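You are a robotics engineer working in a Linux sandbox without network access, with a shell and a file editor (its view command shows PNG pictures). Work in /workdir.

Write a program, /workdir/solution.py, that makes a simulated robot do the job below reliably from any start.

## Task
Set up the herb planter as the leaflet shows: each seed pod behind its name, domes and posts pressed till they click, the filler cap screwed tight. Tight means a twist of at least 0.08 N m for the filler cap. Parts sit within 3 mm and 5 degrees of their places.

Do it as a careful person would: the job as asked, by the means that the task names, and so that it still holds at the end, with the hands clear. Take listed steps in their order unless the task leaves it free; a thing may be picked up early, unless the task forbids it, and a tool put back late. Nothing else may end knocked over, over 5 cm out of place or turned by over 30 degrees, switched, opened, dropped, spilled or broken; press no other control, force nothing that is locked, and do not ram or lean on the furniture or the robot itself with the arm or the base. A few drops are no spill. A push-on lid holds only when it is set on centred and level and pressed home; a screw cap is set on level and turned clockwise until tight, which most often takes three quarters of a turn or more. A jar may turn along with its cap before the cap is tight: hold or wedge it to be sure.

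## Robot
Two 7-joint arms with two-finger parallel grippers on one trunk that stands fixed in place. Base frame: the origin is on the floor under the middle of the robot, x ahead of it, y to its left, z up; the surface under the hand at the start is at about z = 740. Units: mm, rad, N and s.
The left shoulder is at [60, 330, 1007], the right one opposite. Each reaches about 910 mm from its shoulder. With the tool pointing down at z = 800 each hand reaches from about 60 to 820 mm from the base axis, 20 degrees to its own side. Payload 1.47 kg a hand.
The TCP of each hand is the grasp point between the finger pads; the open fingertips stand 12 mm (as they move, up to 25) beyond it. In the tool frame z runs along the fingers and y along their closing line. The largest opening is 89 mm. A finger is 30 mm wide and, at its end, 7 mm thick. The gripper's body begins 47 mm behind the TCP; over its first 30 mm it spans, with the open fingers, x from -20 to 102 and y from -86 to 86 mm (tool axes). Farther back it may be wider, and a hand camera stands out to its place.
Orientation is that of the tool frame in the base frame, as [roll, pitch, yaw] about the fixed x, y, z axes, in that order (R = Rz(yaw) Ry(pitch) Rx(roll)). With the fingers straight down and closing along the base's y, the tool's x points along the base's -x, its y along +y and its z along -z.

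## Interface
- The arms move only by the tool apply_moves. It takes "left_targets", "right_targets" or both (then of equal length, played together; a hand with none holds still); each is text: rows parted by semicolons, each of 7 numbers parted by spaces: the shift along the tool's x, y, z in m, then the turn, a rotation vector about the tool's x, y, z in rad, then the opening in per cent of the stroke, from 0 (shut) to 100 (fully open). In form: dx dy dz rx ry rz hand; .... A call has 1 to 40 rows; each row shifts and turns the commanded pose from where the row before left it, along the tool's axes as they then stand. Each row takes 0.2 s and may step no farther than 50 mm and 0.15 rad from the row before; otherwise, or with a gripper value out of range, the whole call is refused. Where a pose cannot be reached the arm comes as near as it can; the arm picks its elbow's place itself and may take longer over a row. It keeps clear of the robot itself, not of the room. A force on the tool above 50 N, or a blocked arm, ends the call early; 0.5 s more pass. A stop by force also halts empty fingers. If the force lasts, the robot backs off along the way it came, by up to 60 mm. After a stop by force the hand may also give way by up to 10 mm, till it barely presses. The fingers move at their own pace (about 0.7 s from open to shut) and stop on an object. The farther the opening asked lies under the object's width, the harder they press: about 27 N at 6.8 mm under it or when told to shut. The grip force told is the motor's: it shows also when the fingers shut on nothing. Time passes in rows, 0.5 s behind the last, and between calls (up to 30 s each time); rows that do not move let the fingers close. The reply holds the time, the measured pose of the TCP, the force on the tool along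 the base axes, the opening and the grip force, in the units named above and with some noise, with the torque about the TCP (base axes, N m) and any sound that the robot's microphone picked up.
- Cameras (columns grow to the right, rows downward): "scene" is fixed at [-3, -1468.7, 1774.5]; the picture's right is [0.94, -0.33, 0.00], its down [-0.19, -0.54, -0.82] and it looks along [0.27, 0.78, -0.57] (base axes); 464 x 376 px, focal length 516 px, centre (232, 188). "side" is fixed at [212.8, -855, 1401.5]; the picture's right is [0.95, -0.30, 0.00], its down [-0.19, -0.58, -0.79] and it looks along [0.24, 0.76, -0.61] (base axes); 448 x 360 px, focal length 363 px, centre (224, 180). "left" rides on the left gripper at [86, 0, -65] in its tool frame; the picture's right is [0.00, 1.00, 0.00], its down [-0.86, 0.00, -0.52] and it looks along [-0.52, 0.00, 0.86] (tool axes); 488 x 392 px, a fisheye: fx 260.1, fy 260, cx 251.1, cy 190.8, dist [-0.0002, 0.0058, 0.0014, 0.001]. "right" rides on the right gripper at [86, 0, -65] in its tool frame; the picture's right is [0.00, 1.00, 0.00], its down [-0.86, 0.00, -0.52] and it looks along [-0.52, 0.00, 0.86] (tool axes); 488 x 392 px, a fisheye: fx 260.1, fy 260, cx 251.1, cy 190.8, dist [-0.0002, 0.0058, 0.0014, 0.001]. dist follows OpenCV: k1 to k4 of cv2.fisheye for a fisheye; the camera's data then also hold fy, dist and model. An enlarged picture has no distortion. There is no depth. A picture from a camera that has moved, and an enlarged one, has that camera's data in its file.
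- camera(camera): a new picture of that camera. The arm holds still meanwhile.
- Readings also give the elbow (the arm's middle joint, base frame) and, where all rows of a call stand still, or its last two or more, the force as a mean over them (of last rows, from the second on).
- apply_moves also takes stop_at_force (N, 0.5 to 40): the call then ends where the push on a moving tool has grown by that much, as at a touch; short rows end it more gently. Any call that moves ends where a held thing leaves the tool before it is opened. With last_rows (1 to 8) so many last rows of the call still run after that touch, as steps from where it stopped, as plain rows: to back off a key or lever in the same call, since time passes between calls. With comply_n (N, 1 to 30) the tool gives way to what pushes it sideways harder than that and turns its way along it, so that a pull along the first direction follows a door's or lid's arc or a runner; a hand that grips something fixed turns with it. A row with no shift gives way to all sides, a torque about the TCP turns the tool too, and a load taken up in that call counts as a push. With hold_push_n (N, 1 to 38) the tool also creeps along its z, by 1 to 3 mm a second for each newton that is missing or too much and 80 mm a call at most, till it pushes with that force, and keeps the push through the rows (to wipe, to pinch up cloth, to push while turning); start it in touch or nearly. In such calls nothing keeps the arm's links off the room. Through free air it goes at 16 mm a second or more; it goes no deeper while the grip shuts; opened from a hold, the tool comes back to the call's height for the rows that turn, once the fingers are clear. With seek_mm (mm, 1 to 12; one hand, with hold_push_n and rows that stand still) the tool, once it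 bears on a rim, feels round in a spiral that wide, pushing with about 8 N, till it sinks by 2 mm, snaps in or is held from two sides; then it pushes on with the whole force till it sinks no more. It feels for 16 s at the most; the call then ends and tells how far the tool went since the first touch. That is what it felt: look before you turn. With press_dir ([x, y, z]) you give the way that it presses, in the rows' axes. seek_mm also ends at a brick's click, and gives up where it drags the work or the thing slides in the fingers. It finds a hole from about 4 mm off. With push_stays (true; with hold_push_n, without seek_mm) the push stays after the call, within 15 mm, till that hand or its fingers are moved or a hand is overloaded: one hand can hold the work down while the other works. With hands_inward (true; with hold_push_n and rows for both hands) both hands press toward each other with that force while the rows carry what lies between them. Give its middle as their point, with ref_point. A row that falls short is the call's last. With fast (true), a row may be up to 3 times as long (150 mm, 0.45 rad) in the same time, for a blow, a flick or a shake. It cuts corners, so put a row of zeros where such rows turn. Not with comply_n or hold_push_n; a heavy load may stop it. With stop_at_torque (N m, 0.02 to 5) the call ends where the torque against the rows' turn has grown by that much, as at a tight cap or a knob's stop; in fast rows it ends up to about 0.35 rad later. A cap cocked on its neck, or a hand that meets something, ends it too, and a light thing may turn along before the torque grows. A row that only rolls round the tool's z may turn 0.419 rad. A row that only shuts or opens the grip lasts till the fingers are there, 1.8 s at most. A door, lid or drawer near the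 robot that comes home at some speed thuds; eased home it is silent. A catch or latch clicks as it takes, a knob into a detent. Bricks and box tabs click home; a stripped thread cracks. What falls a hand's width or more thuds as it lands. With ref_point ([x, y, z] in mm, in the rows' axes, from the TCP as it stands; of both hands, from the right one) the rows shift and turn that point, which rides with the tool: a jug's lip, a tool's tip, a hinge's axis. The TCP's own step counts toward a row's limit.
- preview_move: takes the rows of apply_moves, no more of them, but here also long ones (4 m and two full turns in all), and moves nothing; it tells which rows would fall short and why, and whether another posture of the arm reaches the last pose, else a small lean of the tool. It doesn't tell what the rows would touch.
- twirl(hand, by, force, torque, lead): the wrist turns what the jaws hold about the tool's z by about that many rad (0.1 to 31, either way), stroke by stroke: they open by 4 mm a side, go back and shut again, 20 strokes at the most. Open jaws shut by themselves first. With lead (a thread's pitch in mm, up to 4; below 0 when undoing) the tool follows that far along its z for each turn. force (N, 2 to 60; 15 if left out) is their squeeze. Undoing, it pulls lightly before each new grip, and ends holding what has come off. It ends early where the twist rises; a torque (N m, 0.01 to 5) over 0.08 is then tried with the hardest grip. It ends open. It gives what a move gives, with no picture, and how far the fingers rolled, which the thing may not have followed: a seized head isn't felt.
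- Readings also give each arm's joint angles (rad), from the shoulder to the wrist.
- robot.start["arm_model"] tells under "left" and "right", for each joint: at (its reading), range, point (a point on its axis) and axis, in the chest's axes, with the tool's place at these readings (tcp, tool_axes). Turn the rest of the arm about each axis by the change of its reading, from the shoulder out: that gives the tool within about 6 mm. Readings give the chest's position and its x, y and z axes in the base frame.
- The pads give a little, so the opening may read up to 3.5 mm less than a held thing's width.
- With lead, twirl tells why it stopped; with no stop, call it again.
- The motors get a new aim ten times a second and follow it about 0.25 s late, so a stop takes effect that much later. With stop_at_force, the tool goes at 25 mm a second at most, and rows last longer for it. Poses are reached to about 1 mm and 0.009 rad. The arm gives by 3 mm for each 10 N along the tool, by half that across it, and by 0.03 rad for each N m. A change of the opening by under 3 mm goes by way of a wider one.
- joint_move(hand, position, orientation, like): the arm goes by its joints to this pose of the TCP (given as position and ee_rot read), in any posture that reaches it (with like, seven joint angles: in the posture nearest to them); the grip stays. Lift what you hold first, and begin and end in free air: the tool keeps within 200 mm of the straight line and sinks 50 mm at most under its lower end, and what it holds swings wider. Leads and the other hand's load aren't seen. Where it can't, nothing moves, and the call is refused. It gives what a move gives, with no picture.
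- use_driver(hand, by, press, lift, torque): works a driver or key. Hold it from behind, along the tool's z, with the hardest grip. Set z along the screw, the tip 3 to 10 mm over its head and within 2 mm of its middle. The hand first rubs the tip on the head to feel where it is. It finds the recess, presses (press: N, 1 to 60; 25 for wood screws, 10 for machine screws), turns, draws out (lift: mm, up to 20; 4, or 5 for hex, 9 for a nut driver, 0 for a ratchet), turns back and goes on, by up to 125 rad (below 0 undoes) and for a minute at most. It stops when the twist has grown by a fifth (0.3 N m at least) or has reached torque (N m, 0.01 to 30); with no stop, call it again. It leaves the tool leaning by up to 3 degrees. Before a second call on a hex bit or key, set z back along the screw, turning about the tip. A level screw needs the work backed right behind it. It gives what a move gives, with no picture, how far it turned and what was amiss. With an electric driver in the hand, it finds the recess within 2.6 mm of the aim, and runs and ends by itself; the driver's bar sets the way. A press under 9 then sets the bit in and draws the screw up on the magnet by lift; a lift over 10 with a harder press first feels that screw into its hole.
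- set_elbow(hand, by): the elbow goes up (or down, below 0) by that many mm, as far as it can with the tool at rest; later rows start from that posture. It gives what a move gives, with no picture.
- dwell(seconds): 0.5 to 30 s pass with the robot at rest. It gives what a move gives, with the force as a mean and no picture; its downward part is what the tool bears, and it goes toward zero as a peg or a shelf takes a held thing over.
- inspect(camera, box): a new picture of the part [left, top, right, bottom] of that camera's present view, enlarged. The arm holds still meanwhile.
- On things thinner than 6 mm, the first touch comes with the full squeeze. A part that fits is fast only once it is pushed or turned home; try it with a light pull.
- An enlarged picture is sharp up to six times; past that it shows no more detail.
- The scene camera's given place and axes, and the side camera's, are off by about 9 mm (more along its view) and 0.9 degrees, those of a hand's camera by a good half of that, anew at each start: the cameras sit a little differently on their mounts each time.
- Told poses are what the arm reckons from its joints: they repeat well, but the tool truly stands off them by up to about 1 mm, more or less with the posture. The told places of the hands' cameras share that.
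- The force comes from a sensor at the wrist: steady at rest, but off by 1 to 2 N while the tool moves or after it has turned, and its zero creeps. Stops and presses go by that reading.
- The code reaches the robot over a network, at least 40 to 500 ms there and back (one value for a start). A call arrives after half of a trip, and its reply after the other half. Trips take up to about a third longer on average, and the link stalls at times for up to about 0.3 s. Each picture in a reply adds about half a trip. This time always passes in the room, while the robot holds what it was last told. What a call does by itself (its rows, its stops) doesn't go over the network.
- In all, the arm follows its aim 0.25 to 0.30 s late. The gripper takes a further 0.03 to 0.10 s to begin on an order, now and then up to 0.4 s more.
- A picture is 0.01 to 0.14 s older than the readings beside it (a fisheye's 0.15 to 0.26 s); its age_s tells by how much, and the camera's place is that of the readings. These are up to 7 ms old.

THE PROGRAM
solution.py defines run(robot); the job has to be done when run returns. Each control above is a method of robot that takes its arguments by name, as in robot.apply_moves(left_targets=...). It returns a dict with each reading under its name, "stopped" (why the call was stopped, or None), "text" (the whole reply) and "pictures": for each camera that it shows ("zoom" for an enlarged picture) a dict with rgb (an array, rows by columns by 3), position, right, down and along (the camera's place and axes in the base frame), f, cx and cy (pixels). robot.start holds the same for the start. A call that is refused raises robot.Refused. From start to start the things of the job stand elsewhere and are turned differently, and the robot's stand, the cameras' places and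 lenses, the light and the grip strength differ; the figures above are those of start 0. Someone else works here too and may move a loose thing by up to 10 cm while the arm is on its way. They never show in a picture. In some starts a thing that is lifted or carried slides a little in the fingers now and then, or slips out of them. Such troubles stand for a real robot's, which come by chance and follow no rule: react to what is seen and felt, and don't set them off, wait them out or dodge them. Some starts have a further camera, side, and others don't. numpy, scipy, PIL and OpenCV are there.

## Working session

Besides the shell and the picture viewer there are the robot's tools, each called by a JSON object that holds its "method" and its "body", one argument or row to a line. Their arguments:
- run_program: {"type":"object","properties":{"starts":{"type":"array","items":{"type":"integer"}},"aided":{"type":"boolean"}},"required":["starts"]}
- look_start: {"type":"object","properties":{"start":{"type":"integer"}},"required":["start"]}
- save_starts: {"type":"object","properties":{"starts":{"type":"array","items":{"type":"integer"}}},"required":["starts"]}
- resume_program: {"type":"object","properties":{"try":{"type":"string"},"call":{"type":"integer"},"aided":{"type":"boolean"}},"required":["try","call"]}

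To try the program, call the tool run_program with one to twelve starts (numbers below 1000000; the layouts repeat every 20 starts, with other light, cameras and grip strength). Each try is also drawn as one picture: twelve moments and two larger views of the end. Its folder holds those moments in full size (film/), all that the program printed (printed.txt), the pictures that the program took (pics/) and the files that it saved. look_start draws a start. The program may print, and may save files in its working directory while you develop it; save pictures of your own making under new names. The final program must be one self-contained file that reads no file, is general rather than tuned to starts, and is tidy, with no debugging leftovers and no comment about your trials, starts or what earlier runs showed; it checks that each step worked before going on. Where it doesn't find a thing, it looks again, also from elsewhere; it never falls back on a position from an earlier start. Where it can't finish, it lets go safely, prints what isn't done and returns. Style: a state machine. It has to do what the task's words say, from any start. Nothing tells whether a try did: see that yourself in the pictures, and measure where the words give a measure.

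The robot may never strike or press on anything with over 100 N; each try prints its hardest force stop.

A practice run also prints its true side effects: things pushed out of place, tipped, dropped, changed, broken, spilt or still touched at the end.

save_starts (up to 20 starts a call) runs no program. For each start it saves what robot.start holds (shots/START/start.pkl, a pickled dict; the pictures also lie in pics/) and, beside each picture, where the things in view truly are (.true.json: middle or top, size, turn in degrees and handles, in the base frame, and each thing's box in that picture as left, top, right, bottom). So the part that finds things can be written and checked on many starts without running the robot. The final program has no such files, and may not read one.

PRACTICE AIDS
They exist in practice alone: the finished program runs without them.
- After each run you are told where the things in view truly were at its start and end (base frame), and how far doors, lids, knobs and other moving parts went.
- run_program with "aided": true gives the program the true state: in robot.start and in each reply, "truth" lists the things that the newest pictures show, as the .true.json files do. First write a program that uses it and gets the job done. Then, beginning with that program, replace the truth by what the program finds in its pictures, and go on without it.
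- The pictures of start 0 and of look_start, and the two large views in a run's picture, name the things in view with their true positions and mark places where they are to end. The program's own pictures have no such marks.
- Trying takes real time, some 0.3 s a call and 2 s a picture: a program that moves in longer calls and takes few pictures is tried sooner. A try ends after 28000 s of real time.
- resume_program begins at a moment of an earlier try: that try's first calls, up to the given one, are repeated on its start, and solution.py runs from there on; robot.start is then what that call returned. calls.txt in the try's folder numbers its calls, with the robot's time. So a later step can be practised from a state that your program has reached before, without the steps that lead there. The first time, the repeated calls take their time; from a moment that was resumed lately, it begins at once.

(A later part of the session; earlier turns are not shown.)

{"method": "run_program", "body": {
  "starts": [92,93,94,95,96,97,98,99,100,101,102,103]
}}

```text
start 92: the program ran to its end; ended at 737 s after 369 calls; force stops 0; side effects: none; picture: runs/029_start92/film.png
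truly, at the start (base frame, mm): planter tank middle [515.0, -33.0, 775.0], turned -92.0 degrees; planting deck middle [378.0, -45.0, 748.0], turned -87.0 degrees; net pot middle [645.0, 329.0, 767.0], turned -142.0 degrees; basil seed pod middle [699.0, -342.0, 772.0], turned -103.0 degrees; net pot middle [384.0, 365.0, 767.0], turned -81.0 degrees; sage seed pod middle [600.0, -259.0, 772.0], turned -126.0 degrees; net pot middle [375.0, 164.0, 767.0], turned -2.0 degrees; thyme seed pod middle [680.0, -413.0, 772.0], turned 157.0 degrees; net pot middle [540.0, 247.0, 767.0], turned -156.0 degrees; mint seed pod middle [515.0, -381.0, 772.0], turned -68.0 degrees; net pot middle [542.0, 353.0, 767.0], turned -112.0 degrees; chives seed pod middle [589.0, -390.0, 772.0], turned -98.0 degrees; lamp bar middle [671.0, -111.0, 750.0], turned -91.0 degrees; grow dome middle [414.0, -304.0, 755.0], turned 168.0 degrees; grow dome middle [376.0, -392.0, 755.0], turned -111.0 degrees; grow dome middle [368.0, -477.0, 755.0], turned -95.0 degrees
truly, at the end (base frame, mm): planter tank middle [515.0, -34.0, 775.0], turned -92.0 degrees; planting deck middle [495.0, -33.0, 802.0], turned -92.0 degrees; net pot middle [497.0, 28.0, 795.0], turned 152.0 degrees; basil seed pod middle [499.0, 87.0, 802.0], turned -29.0 degrees; net pot middle [491.0, -152.0, 795.0], turned -36.0 degrees; sage seed pod middle [497.0, 29.0, 802.0], turned -66.0 degrees; net pot middle [499.0, 88.0, 795.0], turned 8.0 degrees; thyme seed pod middle [495.0, -33.0, 802.0], turned -133.0 degrees; net pot middle [494.0, -92.0, 795.0], turned 135.0 degrees; mint seed pod middle [494.0, -92.0, 802.0], turned -10.0 degrees; net pot middle [495.0, -32.0, 795.0], turned -168.0 degrees; chives seed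 pod middle [492.0, -152.0, 802.0], turned -58.0 degrees; lamp bar middle [494.0, -33.0, 947.0], turned -92.0 degrees; grow dome middle [497.0, 28.0, 828.0], turned -134.0 degrees; grow dome middle [499.0, 88.0, 828.0], turned -23.0 degrees; grow dome middle [495.0, -32.0, 828.0], turned -7.0 degrees
The planter is set up.

start 93: the program ran to its end; ended at 1053 s after 452 calls; force stops 0; side effects: none; picture: runs/029_start93/film.png
truly, at the start (base frame, mm): planter tank middle [402.0, -116.0, 775.0], turned -90.0 degrees; planting deck middle [277.0, -142.0, 748.0], turned -88.0 degrees; net pot middle [281.0, 91.0, 767.0], turned 105.0 degrees; basil seed pod middle [630.0, -370.0, 772.0], turned -76.0 degrees; net pot middle [303.0, 296.0, 767.0], turned -20.0 degrees; sage seed pod middle [549.0, -335.0, 772.0], turned -93.0 degrees; net pot middle [651.0, 209.0, 767.0], turned 159.0 degrees; thyme seed pod middle [560.0, -442.0, 772.0], turned -75.0 degrees; net pot middle [441.0, 273.0, 767.0], turned 165.0 degrees; mint seed pod middle [450.0, -372.0, 772.0], turned -89.0 degrees; net pot middle [385.0, 137.0, 767.0], turned 95.0 degrees; chives seed pod middle [449.0, -480.0, 772.0], turned -56.0 degrees; lamp bar middle [534.0, -106.0, 750.0], turned -86.0 degrees; grow dome middle [269.0, -337.0, 755.0], turned -93.0 degrees; grow dome middle [290.0, -440.0, 755.0], turned -111.0 degrees; grow dome middle [278.0, -554.0, 755.0], turned -85.0 degrees
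truly, at the end (base frame, mm): planter tank middle [402.0, -116.0, 775.0], turned -90.0 degrees; planting deck middle [381.0, -115.0, 802.0], turned -90.0 degrees; net pot middle [382.0, 5.0, 795.0], turned 118.0 degrees; basil seed pod middle [382.0, 5.0, 802.0], turned -3.0 degrees; net pot middle [382.0, -234.0, 795.0], turned -47.0 degrees; sage seed pod middle [383.0, -55.0, 802.0], turned -33.0 degrees; net pot middle [382.0, -114.0, 795.0], turned 101.0 degrees; thyme seed pod middle [383.0, -114.0, 802.0], turned 3.0 degrees; net pot middle [382.0, -175.0, 795.0], turned 104.0 degrees; mint seed pod middle [382.0, -175.0, 802.0], turned -28.0 degrees; net pot middle [382.0, -55.0, 795.0], turned 51.0 degrees; chives seed pod middle [382.0, -234.0, 802.0], turned 36.0 degrees; lamp bar middle [381.0, -116.0, 947.0], turned -90.0 degrees; grow dome middle [382.0, -234.0, 828.0], turned -123.0 degrees; grow dome middle [382.0, -55.0, 828.0], turned -21.0 degrees; grow dome middle [382.0, 5.0, 828.0], turned 35.0 degrees
pick (deck): the hand met something
check (net pot): it is not seen to sit in its place
pick (net pot): the fingers shut to 39 mm
The planter is set up.

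start 94: the program ran to its end; ended at 823 s after 397 calls; force stops 0; side effects: none; picture: runs/029_start94/film.png
truly, at the start (base frame, mm): planter tank middle [586.0, 14.0, 775.0], turned -90.0 degrees; planting deck middle [468.0, 13.0, 748.0], turned -96.0 degrees; net pot middle [444.0, 293.0, 767.0], turned 134.0 degrees; basil seed pod middle [581.0, -328.0, 772.0], turned -108.0 degrees; net pot middle [450.0, 426.0, 767.0], turned -100.0 degrees; sage seed pod middle [689.0, -271.0, 772.0], turned -109.0 degrees; net pot middle [636.0, 267.0, 767.0], turned -80.0 degrees; thyme seed pod middle [759.0, -353.0, 772.0], turned -94.0 degrees; net pot middle [548.0, 357.0, 767.0], turned 122.0 degrees; mint seed pod middle [705.0, -333.0, 772.0], turned -81.0 degrees; net pot middle [772.0, 360.0, 767.0], turned 130.0 degrees; chives seed pod middle [670.0, -401.0, 772.0], turned -125.0 degrees; lamp bar middle [713.0, -1.0, 750.0], turned -95.0 degrees; grow dome middle [490.0, -189.0, 755.0], turned -88.0 degrees; grow dome middle [443.0, -255.0, 755.0], turned 88.0 degrees; grow dome middle [436.0, -465.0, 755.0], turned 13.0 degrees
truly, at the end (base frame, mm): planter tank middle [587.0, 14.0, 775.0], turned -90.0 degrees; planting deck middle [566.0, 13.0, 802.0], turned -90.0 degrees; net pot middle [567.0, 13.0, 795.0], turned 76.0 degrees; basil seed pod middle [566.0, 133.0, 802.0], turned -31.0 degrees; net pot middle [567.0, 132.0, 795.0], turned -173.0 degrees; sage seed pod middle [568.0, 72.0, 802.0], turned -49.0 degrees; net pot middle [568.0, -47.0, 795.0], turned -137.0 degrees; thyme seed pod middle [567.0, 13.0, 802.0], turned -35.0 degrees; net pot middle [567.0, 73.0, 795.0], turned 60.0 degrees; mint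 seed pod middle [568.0, -48.0, 802.0], turned -19.0 degrees; net pot middle [568.0, -107.0, 795.0], turned 86.0 degrees; chives seed pod middle [568.0, -107.0, 802.0], turned -79.0 degrees; lamp bar middle [566.0, 14.0, 947.0], turned -90.0 degrees; grow dome middle [567.0, 132.0, 828.0], turned -147.0 degrees; grow dome middle [568.0, -47.0, 828.0], turned 91.0 degrees; grow dome middle [567.0, 13.0, 828.0], turned 88.0 degrees
pick (dome): the fingers shut to 0 mm
The planter is set up.

start 95: the program ran to its end; ended at 721 s after 352 calls; force stops 0; side effects: none; picture: runs/029_start95/film.png
truly, at the start (base frame, mm): planter tank middle [425.0, -3.0, 775.0], turned -86.0 degrees; planting deck middle [280.0, -87.0, 748.0], turned -89.0 degrees; net pot middle [281.0, 382.0, 767.0], turned -48.0 degrees; basil seed pod middle [489.0, -229.0, 772.0], turned -33.0 degrees; net pot middle [427.0, 357.0, 767.0], turned 20.0 degrees; sage seed pod middle [454.0, -298.0, 772.0], turned 7.0 degrees; net pot middle [636.0, 227.0, 767.0], turned 55.0 degrees; thyme seed pod middle [632.0, -383.0, 772.0], turned -52.0 degrees; net pot middle [353.0, 258.0, 767.0], turned -98.0 degrees; mint seed pod middle [543.0, -345.0, 772.0], turned -104.0 degrees; net pot middle [714.0, 214.0, 767.0], turned -109.0 degrees; chives seed pod middle [536.0, -427.0, 772.0], turned -6.0 degrees; lamp bar middle [554.0, -79.0, 750.0], turned -90.0 degrees; grow dome middle [284.0, -317.0, 755.0], turned 180.0 degrees; grow dome middle [307.0, -387.0, 755.0], turned -115.0 degrees; grow dome middle [332.0, -493.0, 755.0], turned -128.0 degrees
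truly, at the end (base frame, mm): planter tank middle [425.0, -2.0, 775.0], turned -86.0 degrees; planting deck middle [405.0, -3.0, 802.0], turned -86.0 degrees; net pot middle [401.0, 57.0, 795.0], turned -145.0 degrees; basil seed pod middle [397.0, 117.0, 802.0], turned 46.0 degrees; net pot middle [406.0, -3.0, 795.0], turned -50.0 degrees; sage seed pod middle [402.0, 57.0, 802.0], turned 89.0 degrees; net pot middle [410.0, -62.0, 795.0], turned 2.0 degrees; thyme seed pod middle [406.0, -3.0, 802.0], turned 9.0 degrees; net pot middle [397.0, 117.0, 795.0], turned -130.0 degrees; mint seed pod middle [410.0, -62.0, 802.0], turned -38.0 degrees; net pot middle [415.0, -123.0, 795.0], turned -135.0 degrees; chives seed pod middle [415.0, -123.0, 802.0], turned 91.0 degrees; lamp bar middle [404.0, -5.0, 947.0], turned -86.0 degrees; grow dome middle [415.0, -123.0, 828.0], turned 154.0 degrees; grow dome middle [406.0, -3.0, 828.0], turned -21.0 degrees; grow dome middle [397.0, 117.0, 828.0], turned -19.0 degrees
The planter is set up.

start 96: the program ran to its end; ended at 791 s after 357 calls; force stops 0; side effects: none; picture: runs/029_start96/film.png
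truly, at the start (base frame, mm): planter tank middle [466.0, -10.0, 775.0], turned -90.0 degrees; planting deck middle [331.0, -23.0, 748.0], turned -91.0 degrees; net pot middle [279.0, 210.0, 767.0], turned -157.0 degrees; basil seed pod middle [612.0, -212.0, 772.0], turned -65.0 degrees; net pot middle [426.0, 331.0, 767.0], turned -129.0 degrees; sage seed pod middle [553.0, -233.0, 772.0], turned 156.0 degrees; net pot middle [442.0, 416.0, 767.0], turned -56.0 degrees; thyme seed pod middle [691.0, -321.0, 772.0], turned -73.0 degrees; net pot middle [404.0, 244.0, 767.0], turned 84.0 degrees; mint seed pod middle [569.0, -282.0, 772.0], turned 165.0 degrees; net pot middle [599.0, 430.0, 767.0], turned 142.0 degrees; chives seed pod middle [524.0, -340.0, 772.0], turned -89.0 degrees; lamp bar middle [592.0, 11.0, 750.0], turned -94.0 degrees; grow dome middle [363.0, -257.0, 755.0], turned -84.0 degrees; grow dome middle [311.0, -333.0, 755.0], turned -94.0 degrees; grow dome middle [379.0, -462.0, 755.0], turned -114.0 degrees
truly, at the end (base frame, mm): planter tank middle [466.0, -11.0, 775.0], turned -90.0 degrees; planting deck middle [446.0, -11.0, 802.0], turned -90.0 degrees; net pot middle [447.0, 109.0, 795.0], turned -156.0 degrees; basil seed pod middle [447.0, 108.0, 802.0], turned -4.0 degrees; net pot middle [447.0, 50.0, 795.0], turned 171.0 degrees; sage seed pod middle [447.0, 49.0, 802.0], turned -84.0 degrees; net pot middle [447.0, -71.0, 795.0], turned -148.0 degrees; thyme seed pod middle [447.0, -11.0, 802.0], turned -16.0 degrees; net pot middle [447.0, -11.0, 795.0], turned 47.0 degrees; mint seed pod middle [447.0, -71.0, 802.0], turned -132.0 degrees; net pot middle [447.0, -131.0, 795.0], turned 172.0 degrees; chives seed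 pod middle [447.0, -131.0, 802.0], turned -44.0 degrees; lamp bar middle [445.0, -10.0, 947.0], turned -90.0 degrees; grow dome middle [447.0, -11.0, 828.0], turned -39.0 degrees; grow dome middle [447.0, 50.0, 828.0], turned -25.0 degrees; grow dome middle [447.0, -71.0, 828.0], turned -43.0 degrees
The planter is set up.

start 97: the program ran to its end; ended at 751 s after 358 calls; force stops 0; side effects: none; picture: runs/029_start97/film.png
truly, at the start (base frame, mm): planter tank middle [593.0, -6.0, 775.0], turned -86.0 degrees; planting deck middle [423.0, -48.0, 748.0], turned -93.0 degrees; net pot middle [508.0, 286.0, 767.0], turned 149.0 degrees; basil seed pod middle [740.0, -291.0, 772.0], turned -102.0 degrees; net pot middle [623.0, 250.0, 767.0], turned -175.0 degrees; sage seed pod middle [603.0, -243.0, 772.0], turned -75.0 degrees; net pot middle [611.0, 411.0, 767.0], turned 55.0 degrees; thyme seed pod middle [758.0, -352.0, 772.0], turned -84.0 degrees; net pot middle [690.0, 415.0, 767.0], turned -23.0 degrees; mint seed pod middle [645.0, -322.0, 772.0], turned 51.0 degrees; net pot middle [473.0, 419.0, 767.0], turned 157.0 degrees; chives seed pod middle [669.0, -404.0, 772.0], turned -72.0 degrees; lamp bar middle [712.0, -59.0, 750.0], turned -89.0 degrees; grow dome middle [480.0, -252.0, 755.0], turned -88.0 degrees; grow dome middle [453.0, -343.0, 755.0], turned -92.0 degrees; grow dome middle [553.0, -478.0, 755.0], turned 59.0 degrees
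truly, at the end (base frame, mm): planter tank middle [593.0, -6.0, 775.0], turned -86.0 degrees; planting deck middle [573.0, -8.0, 802.0], turned -86.0 degrees; net pot middle [569.0, 52.0, 795.0], turned 89.0 degrees; basil seed pod middle [565.0, 113.0, 802.0], turned -36.0 degrees; net pot middle [583.0, -127.0, 795.0], turned 134.0 degrees; sage seed pod middle [569.0, 52.0, 802.0], turned -26.0 degrees; net pot middle [574.0, -7.0, 795.0], turned -20.0 degrees; thyme seed pod middle [573.0, -7.0, 802.0], turned -15.0 degrees; net pot middle [579.0, -67.0, 795.0], turned -105.0 degrees; mint seed pod middle [579.0, -67.0, 802.0], turned 119.0 degrees; net pot middle [565.0, 112.0, 795.0], turned 92.0 degrees; chives seed pod middle [583.0, -127.0, 802.0], turned -24.0 degrees; lamp bar middle [573.0, -7.0, 947.0], turned -86.0 degrees; grow dome middle [579.0, -67.0, 828.0], turned -39.0 degrees; grow dome middle [574.0, -7.0, 828.0], turned -27.0 degrees; grow dome middle [569.0, 52.0, 828.0], turned 139.0 degrees
The planter is set up.

start 98: the program ran to its end; ended at 818 s after 361 calls; force stops 0; side effects: none; picture: runs/029_start98/film.png
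truly, at the start (base frame, mm): planter tank middle [558.0, -44.0, 775.0], turned -86.0 degrees; planting deck middle [440.0, -60.0, 748.0], turned -90.0 degrees; net pot middle [502.0, 293.0, 767.0], turned 20.0 degrees; basil seed pod middle [737.0, -331.0, 772.0], turned -124.0 degrees; net pot middle [473.0, 391.0, 767.0], turned 93.0 degrees; sage seed pod middle [636.0, -266.0, 772.0], turned -71.0 degrees; net pot middle [634.0, 354.0, 767.0], turned -4.0 degrees; thyme seed pod middle [694.0, -391.0, 772.0], turned -95.0 degrees; net pot middle [541.0, 214.0, 767.0], turned 55.0 degrees; mint seed pod middle [665.0, -329.0, 772.0], turned -93.0 degrees; net pot middle [717.0, 338.0, 767.0], turned -83.0 degrees; chives seed pod middle [645.0, -444.0, 772.0], turned -58.0 degrees; lamp bar middle [687.0, -40.0, 750.0], turned -89.0 degrees; grow dome middle [467.0, -274.0, 755.0], turned -85.0 degrees; grow dome middle [447.0, -371.0, 755.0], turned -111.0 degrees; grow dome middle [451.0, -492.0, 755.0], turned -128.0 degrees
truly, at the end (base frame, mm): planter tank middle [558.0, -44.0, 775.0], turned -86.0 degrees; planting deck middle [538.0, -46.0, 802.0], turned -86.0 degrees; net pot middle [539.0, -45.0, 795.0], turned -50.0 degrees; basil seed pod middle [532.0, 75.0, 802.0], turned -60.0 degrees; net pot middle [543.0, -105.0, 795.0], turned 18.0 degrees; sage seed pod middle [535.0, 15.0, 802.0], turned 23.0 degrees; net pot middle [535.0, 14.0, 795.0], turned -56.0 degrees; thyme seed pod middle [539.0, -45.0, 802.0], turned -33.0 degrees; net pot middle [547.0, -165.0, 795.0], turned 56.0 degrees; mint seed pod middle [543.0, -106.0, 802.0], turned -30.0 degrees; net pot middle [531.0, 74.0, 795.0], turned -138.0 degrees; chives seed pod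 middle [546.0, -165.0, 802.0], turned -84.0 degrees; lamp bar middle [538.0, -45.0, 947.0], turned -86.0 degrees; grow dome middle [539.0, -45.0, 828.0], turned -37.0 degrees; grow dome middle [535.0, 14.0, 828.0], turned -47.0 degrees; grow dome middle [543.0, -105.0, 828.0], turned -154.0 degrees
The planter is set up.

start 99: the program ran to its end; ended at 695 s after 351 calls; force stops 0; side effects: none; picture: runs/029_start99/film.png
truly, at the start (base frame, mm): planter tank middle [481.0, 34.0, 775.0], turned -95.0 degrees; planting deck middle [320.0, 6.0, 748.0], turned -90.0 degrees; net pot middle [361.0, 398.0, 767.0], turned -94.0 degrees; basil seed pod middle [597.0, -230.0, 772.0], turned -107.0 degrees; net pot middle [592.0, 442.0, 767.0], turned 160.0 degrees; sage seed pod middle [483.0, -213.0, 772.0], turned -100.0 degrees; net pot middle [343.0, 278.0, 767.0], turned 52.0 degrees; thyme seed pod middle [738.0, -273.0, 772.0], turned 148.0 degrees; net pot middle [680.0, 305.0, 767.0], turned -101.0 degrees; mint seed pod middle [537.0, -211.0, 772.0], turned -107.0 degrees; net pot middle [454.0, 350.0, 767.0], turned -67.0 degrees; chives seed pod middle [638.0, -280.0, 772.0], turned -81.0 degrees; lamp bar middle [625.0, 21.0, 750.0], turned -97.0 degrees; grow dome middle [334.0, -208.0, 755.0], turned 173.0 degrees; grow dome middle [319.0, -282.0, 755.0], turned -74.0 degrees; grow dome middle [402.0, -432.0, 755.0], turned -24.0 degrees
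truly, at the end (base frame, mm): planter tank middle [481.0, 35.0, 775.0], turned -95.0 degrees; planting deck middle [461.0, 38.0, 802.0], turned -95.0 degrees; net pot middle [473.0, 158.0, 795.0], turned -173.0 degrees; basil seed pod middle [473.0, 159.0, 802.0], turned -54.0 degrees; net pot middle [450.0, -83.0, 795.0], turned 80.0 degrees; sage seed pod middle [468.0, 98.0, 802.0], turned -45.0 degrees; net pot middle [456.0, -21.0, 795.0], turned 5.0 degrees; thyme seed pod middle [461.0, 38.0, 802.0], turned -144.0 degrees; net pot middle [468.0, 98.0, 795.0], turned -168.0 degrees; mint seed pod middle [456.0, -21.0, 802.0], turned -54.0 degrees; net pot middle [462.0, 38.0, 795.0], turned -135.0 degrees; chives seed pod middle [450.0, -83.0, 802.0], turned -10.0 degrees; lamp bar middle [460.0, 38.0, 947.0], turned -95.0 degrees; grow dome middle [462.0, 38.0, 828.0], turned -147.0 degrees; grow dome middle [456.0, -21.0, 828.0], turned -20.0 degrees; grow dome middle [473.0, 158.0, 828.0], turned 60.0 degrees
The planter is set up.

start 100: the program ran to its end; ended at 698 s after 356 calls; force stops 0; side effects: none; picture: runs/029_start100/film.png
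truly, at the start (base frame, mm): planter tank middle [476.0, -36.0, 775.0], turned -81.0 degrees; planting deck middle [340.0, -79.0, 748.0], turned -89.0 degrees; net pot middle [347.0, 351.0, 767.0], turned -176.0 degrees; basil seed pod middle [646.0, -313.0, 772.0], turned -74.0 degrees; net pot middle [473.0, 366.0, 767.0], turned -14.0 degrees; sage seed pod middle [559.0, -279.0, 772.0], turned -101.0 degrees; net pot middle [392.0, 207.0, 767.0], turned 179.0 degrees; thyme seed pod middle [580.0, -422.0, 772.0], turned -99.0 degrees; net pot middle [739.0, 267.0, 767.0], turned 35.0 degrees; mint seed pod middle [518.0, -364.0, 772.0], turned -112.0 degrees; net pot middle [468.0, 228.0, 767.0], turned -25.0 degrees; chives seed pod middle [538.0, -468.0, 772.0], turned -92.0 degrees; lamp bar middle [616.0, -45.0, 750.0], turned -84.0 degrees; grow dome middle [341.0, -300.0, 755.0], turned -100.0 degrees; grow dome middle [337.0, -383.0, 755.0], turned -96.0 degrees; grow dome middle [482.0, -527.0, 755.0], turned -74.0 degrees
truly, at the end (base frame, mm): planter tank middle [476.0, -36.0, 775.0], turned -81.0 degrees; planting deck middle [456.0, -38.0, 802.0], turned -81.0 degrees; net pot middle [438.0, 80.0, 795.0], turned 113.0 degrees; basil seed pod middle [438.0, 80.0, 802.0], turned -10.0 degrees; net pot middle [448.0, 21.0, 795.0], turned -78.0 degrees; sage seed pod middle [448.0, 22.0, 802.0], turned -33.0 degrees; net pot middle [457.0, -38.0, 795.0], turned 128.0 degrees; thyme seed pod middle [458.0, -38.0, 802.0], turned -11.0 degrees; net pot middle [475.0, -156.0, 795.0], turned 89.0 degrees; mint seed pod middle [466.0, -97.0, 802.0], turned -42.0 degrees; net pot middle [466.0, -97.0, 795.0], turned -45.0 degrees; chives seed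 pod middle [475.0, -156.0, 802.0], turned -25.0 degrees; lamp bar middle [455.0, -38.0, 947.0], turned -81.0 degrees; grow dome middle [457.0, -38.0, 828.0], turned -31.0 degrees; grow dome middle [438.0, 80.0, 828.0], turned -12.0 degrees; grow dome middle [448.0, 21.0, 828.0], turned 25.0 degrees
The planter is set up.

start 101: the program ran to its end; ended at 4181 s after 1291 calls; force stops 0; side effects: none; picture: runs/029_start101/film.png
truly, at the start (base frame, mm): planter tank middle [520.0, 39.0, 775.0], turned -94.0 degrees; planting deck middle [391.0, 18.0, 748.0], turned -92.0 degrees; net pot middle [401.0, 259.0, 767.0], turned 44.0 degrees; basil seed pod middle [720.0, -214.0, 772.0], turned -83.0 degrees; net pot middle [400.0, 410.0, 767.0], turned -67.0 degrees; sage seed pod middle [638.0, -230.0, 772.0], turned -109.0 degrees; net pot middle [478.0, 275.0, 767.0], turned -105.0 degrees; thyme seed pod middle [669.0, -327.0, 772.0], turned -67.0 degrees; net pot middle [626.0, 434.0, 767.0], turned 122.0 degrees; mint seed pod middle [653.0, -280.0, 772.0], turned -91.0 degrees; net pot middle [499.0, 397.0, 767.0], turned -121.0 degrees; chives seed pod middle [605.0, -353.0, 772.0], turned -86.0 degrees; lamp bar middle [644.0, -4.0, 750.0], turned 92.0 degrees; grow dome middle [403.0, -194.0, 755.0], turned 83.0 degrees; grow dome middle [406.0, -271.0, 755.0], turned 0.0 degrees; grow dome middle [404.0, -393.0, 755.0], turned -72.0 degrees
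truly, at the end (base frame, mm): planter tank middle [521.0, 39.0, 775.0], turned -94.0 degrees; planting deck middle [501.0, 41.0, 802.0], turned -94.0 degrees; net pot middle [505.0, 100.0, 795.0], turned 99.0 degrees; basil seed pod middle [720.0, -214.0, 772.0], turned -83.0 degrees; net pot middle [400.0, 410.0, 767.0], turned -67.0 degrees; sage seed pod middle [638.0, -230.0, 772.0], turned -109.0 degrees; net pot middle [478.0, 275.0, 767.0], turned -105.0 degrees; thyme seed pod middle [669.0, -327.0, 772.0], turned -67.0 degrees; net pot middle [509.0, 161.0, 795.0], turned 109.0 degrees; mint seed pod middle [653.0, -280.0, 772.0], turned -91.0 degrees; net pot middle [499.0, 397.0, 767.0], turned -121.0 degrees; chives seed pod middle [605.0, -353.0, 772.0], turned -86.0 degrees; lamp bar middle [644.0, -4.0, 750.0], turned 92.0 degrees; grow dome middle [403.0, -194.0, 755.0], turned 83.0 degrees; grow dome middle [406.0, -271.0, 755.0], turned 0.0 degrees; grow dome middle [404.0, -393.0, 755.0], turned -72.0 degrees
find (filler cap): it is not where it was
find (deck): it is not where it was
find (deck): it is not where it was
find (net pot): it is not where it was
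find (net pot): it is not where it was
find (net pot): it is not where it was
find (net pot): it is not where it was
find (net pot): it is not where it was
find (net pot): it is not where it was
find (net pot): it is not where it was
find (net pot): it is not where it was
find (net pot): it is not where it was
find (net pot): it is not where it was
find (net pot): it is not where it was
find (net pot): it is not where it was
find (net pot): it is not where it was
find (net pot): it is not where it was
find (net pot): it is not where it was
find (net pot): it is not where it was
find (net pot): it is not where it was
find (net pot): it is not where it was
Not done: net pot, net pot, net pot, basil pod, sage pod, thyme pod, mint pod, chives pod, dome, dome, dome, dome, dome, post, post, lamp bar

start 102: the program ran to its end; ended at 937 s after 390 calls; force stops 0; side effects: none; picture: runs/029_start102/film.png
truly, at the start (base frame, mm): planter tank middle [540.0, -29.0, 775.0], turned -89.0 degrees; planting deck middle [407.0, -74.0, 748.0], turned -89.0 degrees; net pot middle [569.0, 220.0, 767.0], turned 111.0 degrees; basil seed pod middle [652.0, -314.0, 772.0], turned -100.0 degrees; net pot middle [426.0, 358.0, 767.0], turned 2.0 degrees; sage seed pod middle [594.0, -300.0, 772.0], turned -5.0 degrees; net pot middle [394.0, 269.0, 767.0], turned -76.0 degrees; thyme seed pod middle [748.0, -363.0, 772.0], turned -86.0 degrees; net pot middle [641.0, 361.0, 767.0], turned -49.0 degrees; mint seed pod middle [637.0, -392.0, 772.0], turned -107.0 degrees; net pot middle [421.0, 170.0, 767.0], turned 110.0 degrees; chives seed pod middle [610.0, -450.0, 772.0], turned -95.0 degrees; lamp bar middle [648.0, -41.0, 750.0], turned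 -93.0 degrees; grow dome middle [425.0, -279.0, 755.0], turned 83.0 degrees; grow dome middle [426.0, -393.0, 755.0], turned -98.0 degrees; grow dome middle [425.0, -463.0, 755.0], turned -80.0 degrees
truly, at the end (base frame, mm): planter tank middle [540.0, -29.0, 775.0], turned -89.0 degrees; planting deck middle [520.0, -30.0, 802.0], turned -89.0 degrees; net pot middle [520.0, 31.0, 795.0], turned 68.0 degrees; basil seed pod middle [519.0, 91.0, 802.0], turned -39.0 degrees; net pot middle [522.0, -90.0, 795.0], turned -75.0 degrees; sage seed pod middle [520.0, 32.0, 802.0], turned 55.0 degrees; net pot middle [524.0, -150.0, 795.0], turned -92.0 degrees; thyme seed pod middle [522.0, -28.0, 802.0], turned -41.0 degrees; net pot middle [521.0, -29.0, 795.0], turned -107.0 degrees; mint seed pod middle [523.0, -90.0, 802.0], turned -44.0 degrees; net pot middle [518.0, 91.0, 795.0], turned 108.0 degrees; chives seed pod middle [525.0, -150.0, 802.0], turned -32.0 degrees; lamp bar middle [520.0, -29.0, 947.0], turned -89.0 degrees; grow dome middle [520.0, 31.0, 828.0], turned 130.0 degrees; grow dome middle [524.0, -150.0, 828.0], turned -22.0 degrees; grow dome middle [522.0, -90.0, 828.0], turned -79.0 degrees
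The planter is set up.

start 103: the program ran to its end; ended at 794 s after 389 calls; force stops 0; side effects: none; picture: runs/029_start103/film.png
truly, at the start (base frame, mm): planter tank middle [555.0, -120.0, 775.0], turned -91.0 degrees; planting deck middle [439.0, -151.0, 748.0], turned -86.0 degrees; net pot middle [577.0, 293.0, 767.0], turned -2.0 degrees; basil seed pod middle [586.0, -388.0, 772.0], turned -103.0 degrees; net pot middle [466.0, 317.0, 767.0], turned 77.0 degrees; sage seed pod middle [620.0, -341.0, 772.0], turned -86.0 degrees; net pot middle [506.0, 177.0, 767.0], turned 125.0 degrees; thyme seed pod middle [768.0, -455.0, 772.0], turned -4.0 degrees; net pot middle [680.0, 338.0, 767.0], turned 25.0 degrees; mint seed pod middle [699.0, -392.0, 772.0], turned -58.0 degrees; net pot middle [747.0, 260.0, 767.0], turned -160.0 degrees; chives seed pod middle [629.0, -491.0, 772.0], turned -78.0 degrees; lamp bar middle [699.0, -103.0, 750.0], turned 94.0 degrees; grow dome middle [431.0, -378.0, 755.0], turned -91.0 degrees; grow dome middle [456.0, -446.0, 755.0], turned 13.0 degrees; grow dome middle [520.0, -576.0, 755.0], turned -82.0 degrees
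truly, at the end (base frame, mm): planter tank middle [555.0, -120.0, 775.0], turned -91.0 degrees; planting deck middle [535.0, -119.0, 802.0], turned -91.0 degrees; net pot middle [535.0, -179.0, 795.0], turned -59.0 degrees; basil seed pod middle [538.0, 1.0, 802.0], turned -62.0 degrees; net pot middle [537.0, -60.0, 795.0], turned 13.0 degrees; sage seed pod middle [537.0, -59.0, 802.0], turned -86.0 degrees; net pot middle [536.0, -119.0, 795.0], turned 69.0 degrees; thyme seed pod middle [536.0, -118.0, 802.0], turned 70.0 degrees; net pot middle [538.0, 1.0, 795.0], turned -34.0 degrees; mint seed pod middle [535.0, -180.0, 802.0], turned 3.0 degrees; net pot middle [534.0, -239.0, 795.0], turned -149.0 degrees; chives seed pod middle [534.0, -239.0, 802.0], turned -107.0 degrees; lamp bar middle [535.0, -119.0, 947.0], turned 89.0 degrees; grow dome middle [536.0, -119.0, 828.0], turned -31.0 degrees; grow dome middle [537.0, -60.0, 828.0], turned 102.0 degrees; grow dome middle [538.0, 1.0, 828.0], turned 4.0 degrees
find (dome): it is not where it was
The planter is set up.
```

```bash
cd /workdir/runs/029_start101; ls; ls pics | head -70 | tr '\n' ' '; ls pics | wc -l; head -c 700 pics/$(ls pics | grep json | sed -n 8p); echo; sed -n 1,75p calls.txt | tr '\n' ';'; cat /workdir/dev/tools.py
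```

```text
calls.txt
film
film.png
pics
printed.txt
solution.py
000_left.json 000_left.png 000_right.json 000_right.png 000_scene.json 000_scene.png 000_side.json 000_side.png 004_right.json 004_right.png 006_right.json 006_right.png 009_right.json 009_right.png 011_right.json 011_right.png 014_right.json 014_right.png 016_right.json 016_right.png 019_right.json 019_right.png 023_left.json 023_left.png 026_left.json 026_left.png 028_left.json 028_left.png 031_left.json 031_left.png 033_left.json 033_left.png 036_left.json 036_left.png 040_zoom.json 040_zoom.png 043_zoom.json 043_zoom.png 045_zoom.json 045_zoom.png 048_zoom.json 048_zoom.png 051_zoom.json 051_zoom.png 053_zoom.json 053_zoom.png 056_zoom.json 056_zoom.png 058_zoom.json 058_zoom.png 061_zoom.json 061_zoom.png 068_right.json 068_right.png 071_right.json 071_right.png 073_right.json 073_right.png 075_right.json 075_right.png 080_left.json 080_left.png 083_left.json 083_left.png 085_left.json 085_left.png 087_left.json 087_left.png 091_zoom.json 091_zoom.png 1042
{"position": [567.7, -17.4, 1114.5], "right": [0.0018, -1.0, -0.0018], "down": [-0.9848, -0.002, 0.1737], "along": [-0.1737, 0.0015, -0.9848], "f": 260.1, "cx": 251.1, "cy": 190.8, "fy": 260.0, "dist": [-0.0002, 0.0058, 0.0014, 0.001], "model": "fisheye", "age_s": 0.213}
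1 4.2 s apply_moves;2 5.9 s apply_moves;3 5.9 s camera;4 8.5 s apply_moves;5 8.6 s camera;6 12.0 s apply_moves;7 12.1 s camera;8 15.4 s apply_moves;9 15.4 s camera;10 19.1 s apply_moves;11 19.1 s camera;12 24.1 s apply_moves;13 24.1 s camera;14 27.4 s apply_moves;15 27.4 s camera;16 30.1 s apply_moves;17 34.0 s apply_moves;18 34.0 s camera;19 37.5 s apply_moves;20 37.6 s camera;21 40.8 s apply_moves;22 40.9 s camera;23 44.6 s apply_moves;24 44.6 s camera;25 49.1 s apply_moves;26 49.2 s camera;27 52.5 s apply_moves;28 52.5 s camera;29 73.6 s apply_moves;30 77.4 s apply_moves;31 77.5 s inspect;32 80.8 s apply_moves;33 80.8 s inspect;34 84.1 s apply_moves;35 84.2 s inspect;36 87.2 s apply_moves;37 87.3 s inspect;38 108.7 s apply_moves;39 108.8 s inspect;40 112.1 s apply_moves;41 112.1 s inspect;42 115.4 s apply_moves;43 115.5 s inspect;44 118.5 s apply_moves;45 118.6 s inspect;46 138.2 s apply_moves;47 138.3 s inspect;48 140.2 s dwell;49 141.8 s dwell;50 143.0 s apply_moves;51 146.3 s apply_moves;52 150.8 s apply_moves;53 150.8 s camera;54 154.7 s apply_moves;55 154.8 s camera;56 157.1 s apply_moves;57 157.1 s camera;58 160.4 s apply_moves;59 160.5 s camera;60 163.0 s apply_moves;61 164.5 s joint_move;62 167.9 s apply_moves;63 168.0 s camera;64 171.9 s apply_moves;65 172.0 s camera;66 174.5 s apply_moves;67 174.5 s camera;68 177.8 s apply_moves;69 177.8 s camera;70 183.9 s apply_moves;71 187.6 s apply_moves;72 187.6 s inspect;73 190.9 s apply_moves;74 191.0 s inspect;75 194.3 s apply_moves;import sys, pickle, json, glob, importlib, numpy as np, cv2
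src=''.join(open(f).read() for f in sorted(glob.glob('/workdir/dev/src/*.py')))
import os as _os
open('/workdir/dev/main.%d'%_os.getpid(),'w').write(src); _os.replace('/workdir/dev/main.%d'%_os.getpid(),'/workdir/dev/main.py')
sys.path.insert(0,'/workdir/dev')
from main import *
import main
np.set_printoptions(suppress=True,linewidth=200,precision=2)
def toolpose(r,h):
    T=np.eye(4);T[:3,:3]=Rotation.from_euler('xyz',r[h+'_ee_rot']).as_matrix();T[:3,3]=r[h+'_position'];return T
def campose(c):
    T=np.eye(4);T[:3,:3]=Rotation.from_matrix(np.array([c['right'],c['down'],c['along']]).T).as_matrix();T[:3,3]=c['position'];return T
def tabcol(v):
    g=np.stack(np.meshgrid(np.arange(300,700,12.),np.arange(-550,450,12.),[740.]),-1).reshape(-1,3)
    g=g[v.sees(g)]; c=v.sample(v.rgb,v.pixels(g)[None])[0]
    green=c[:,1]/(c[:,0]+c[:,2]+10); lo,hi=np.percentile(green,[50,90])
    return np.median(c[(green>=lo)&(green<=hi)],0)
def draw(v,items,scale=2,img=None):
    im=cv2.resize(v.lens['rgb'],None,fx=scale,fy=scale,interpolation=cv2.INTER_CUBIC) if img is None else img
    for shape,pose,label in items:
        e=shape.edges(place(inverse(pose),v.eye),3/v.focal[0]); px=v.pixels(place(pose,e[0]))
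        for p in px[v.contains(px)]: cv2.circle(im,tuple(np.int32((p+.5)*scale*4-2)),2,(255,0,255),-1,cv2.LINE_AA,2)
        c=(v.pixels(pose[:3,3])*scale).astype(int); cv2.putText(im,label,tuple(c),0,.45,(255,255,0),1,cv2.LINE_AA)
    return im
def save(ims,cols,f='/workdir/dev/v.png'):
    H=max(i.shape[0] for i in ims);W=max(i.shape[1] for i in ims)
    ims=[np.pad(i,((0,H-i.shape[0]),(0,W-i.shape[1]),(0,0))) for i in ims]; ims+=[ims[0]*0]*(-len(ims)%cols)
    cv2.imwrite(f,np.vstack([np.hstack(ims[r:r+cols]) for r in range(0,len(ims),cols)])[...,::-1])
```

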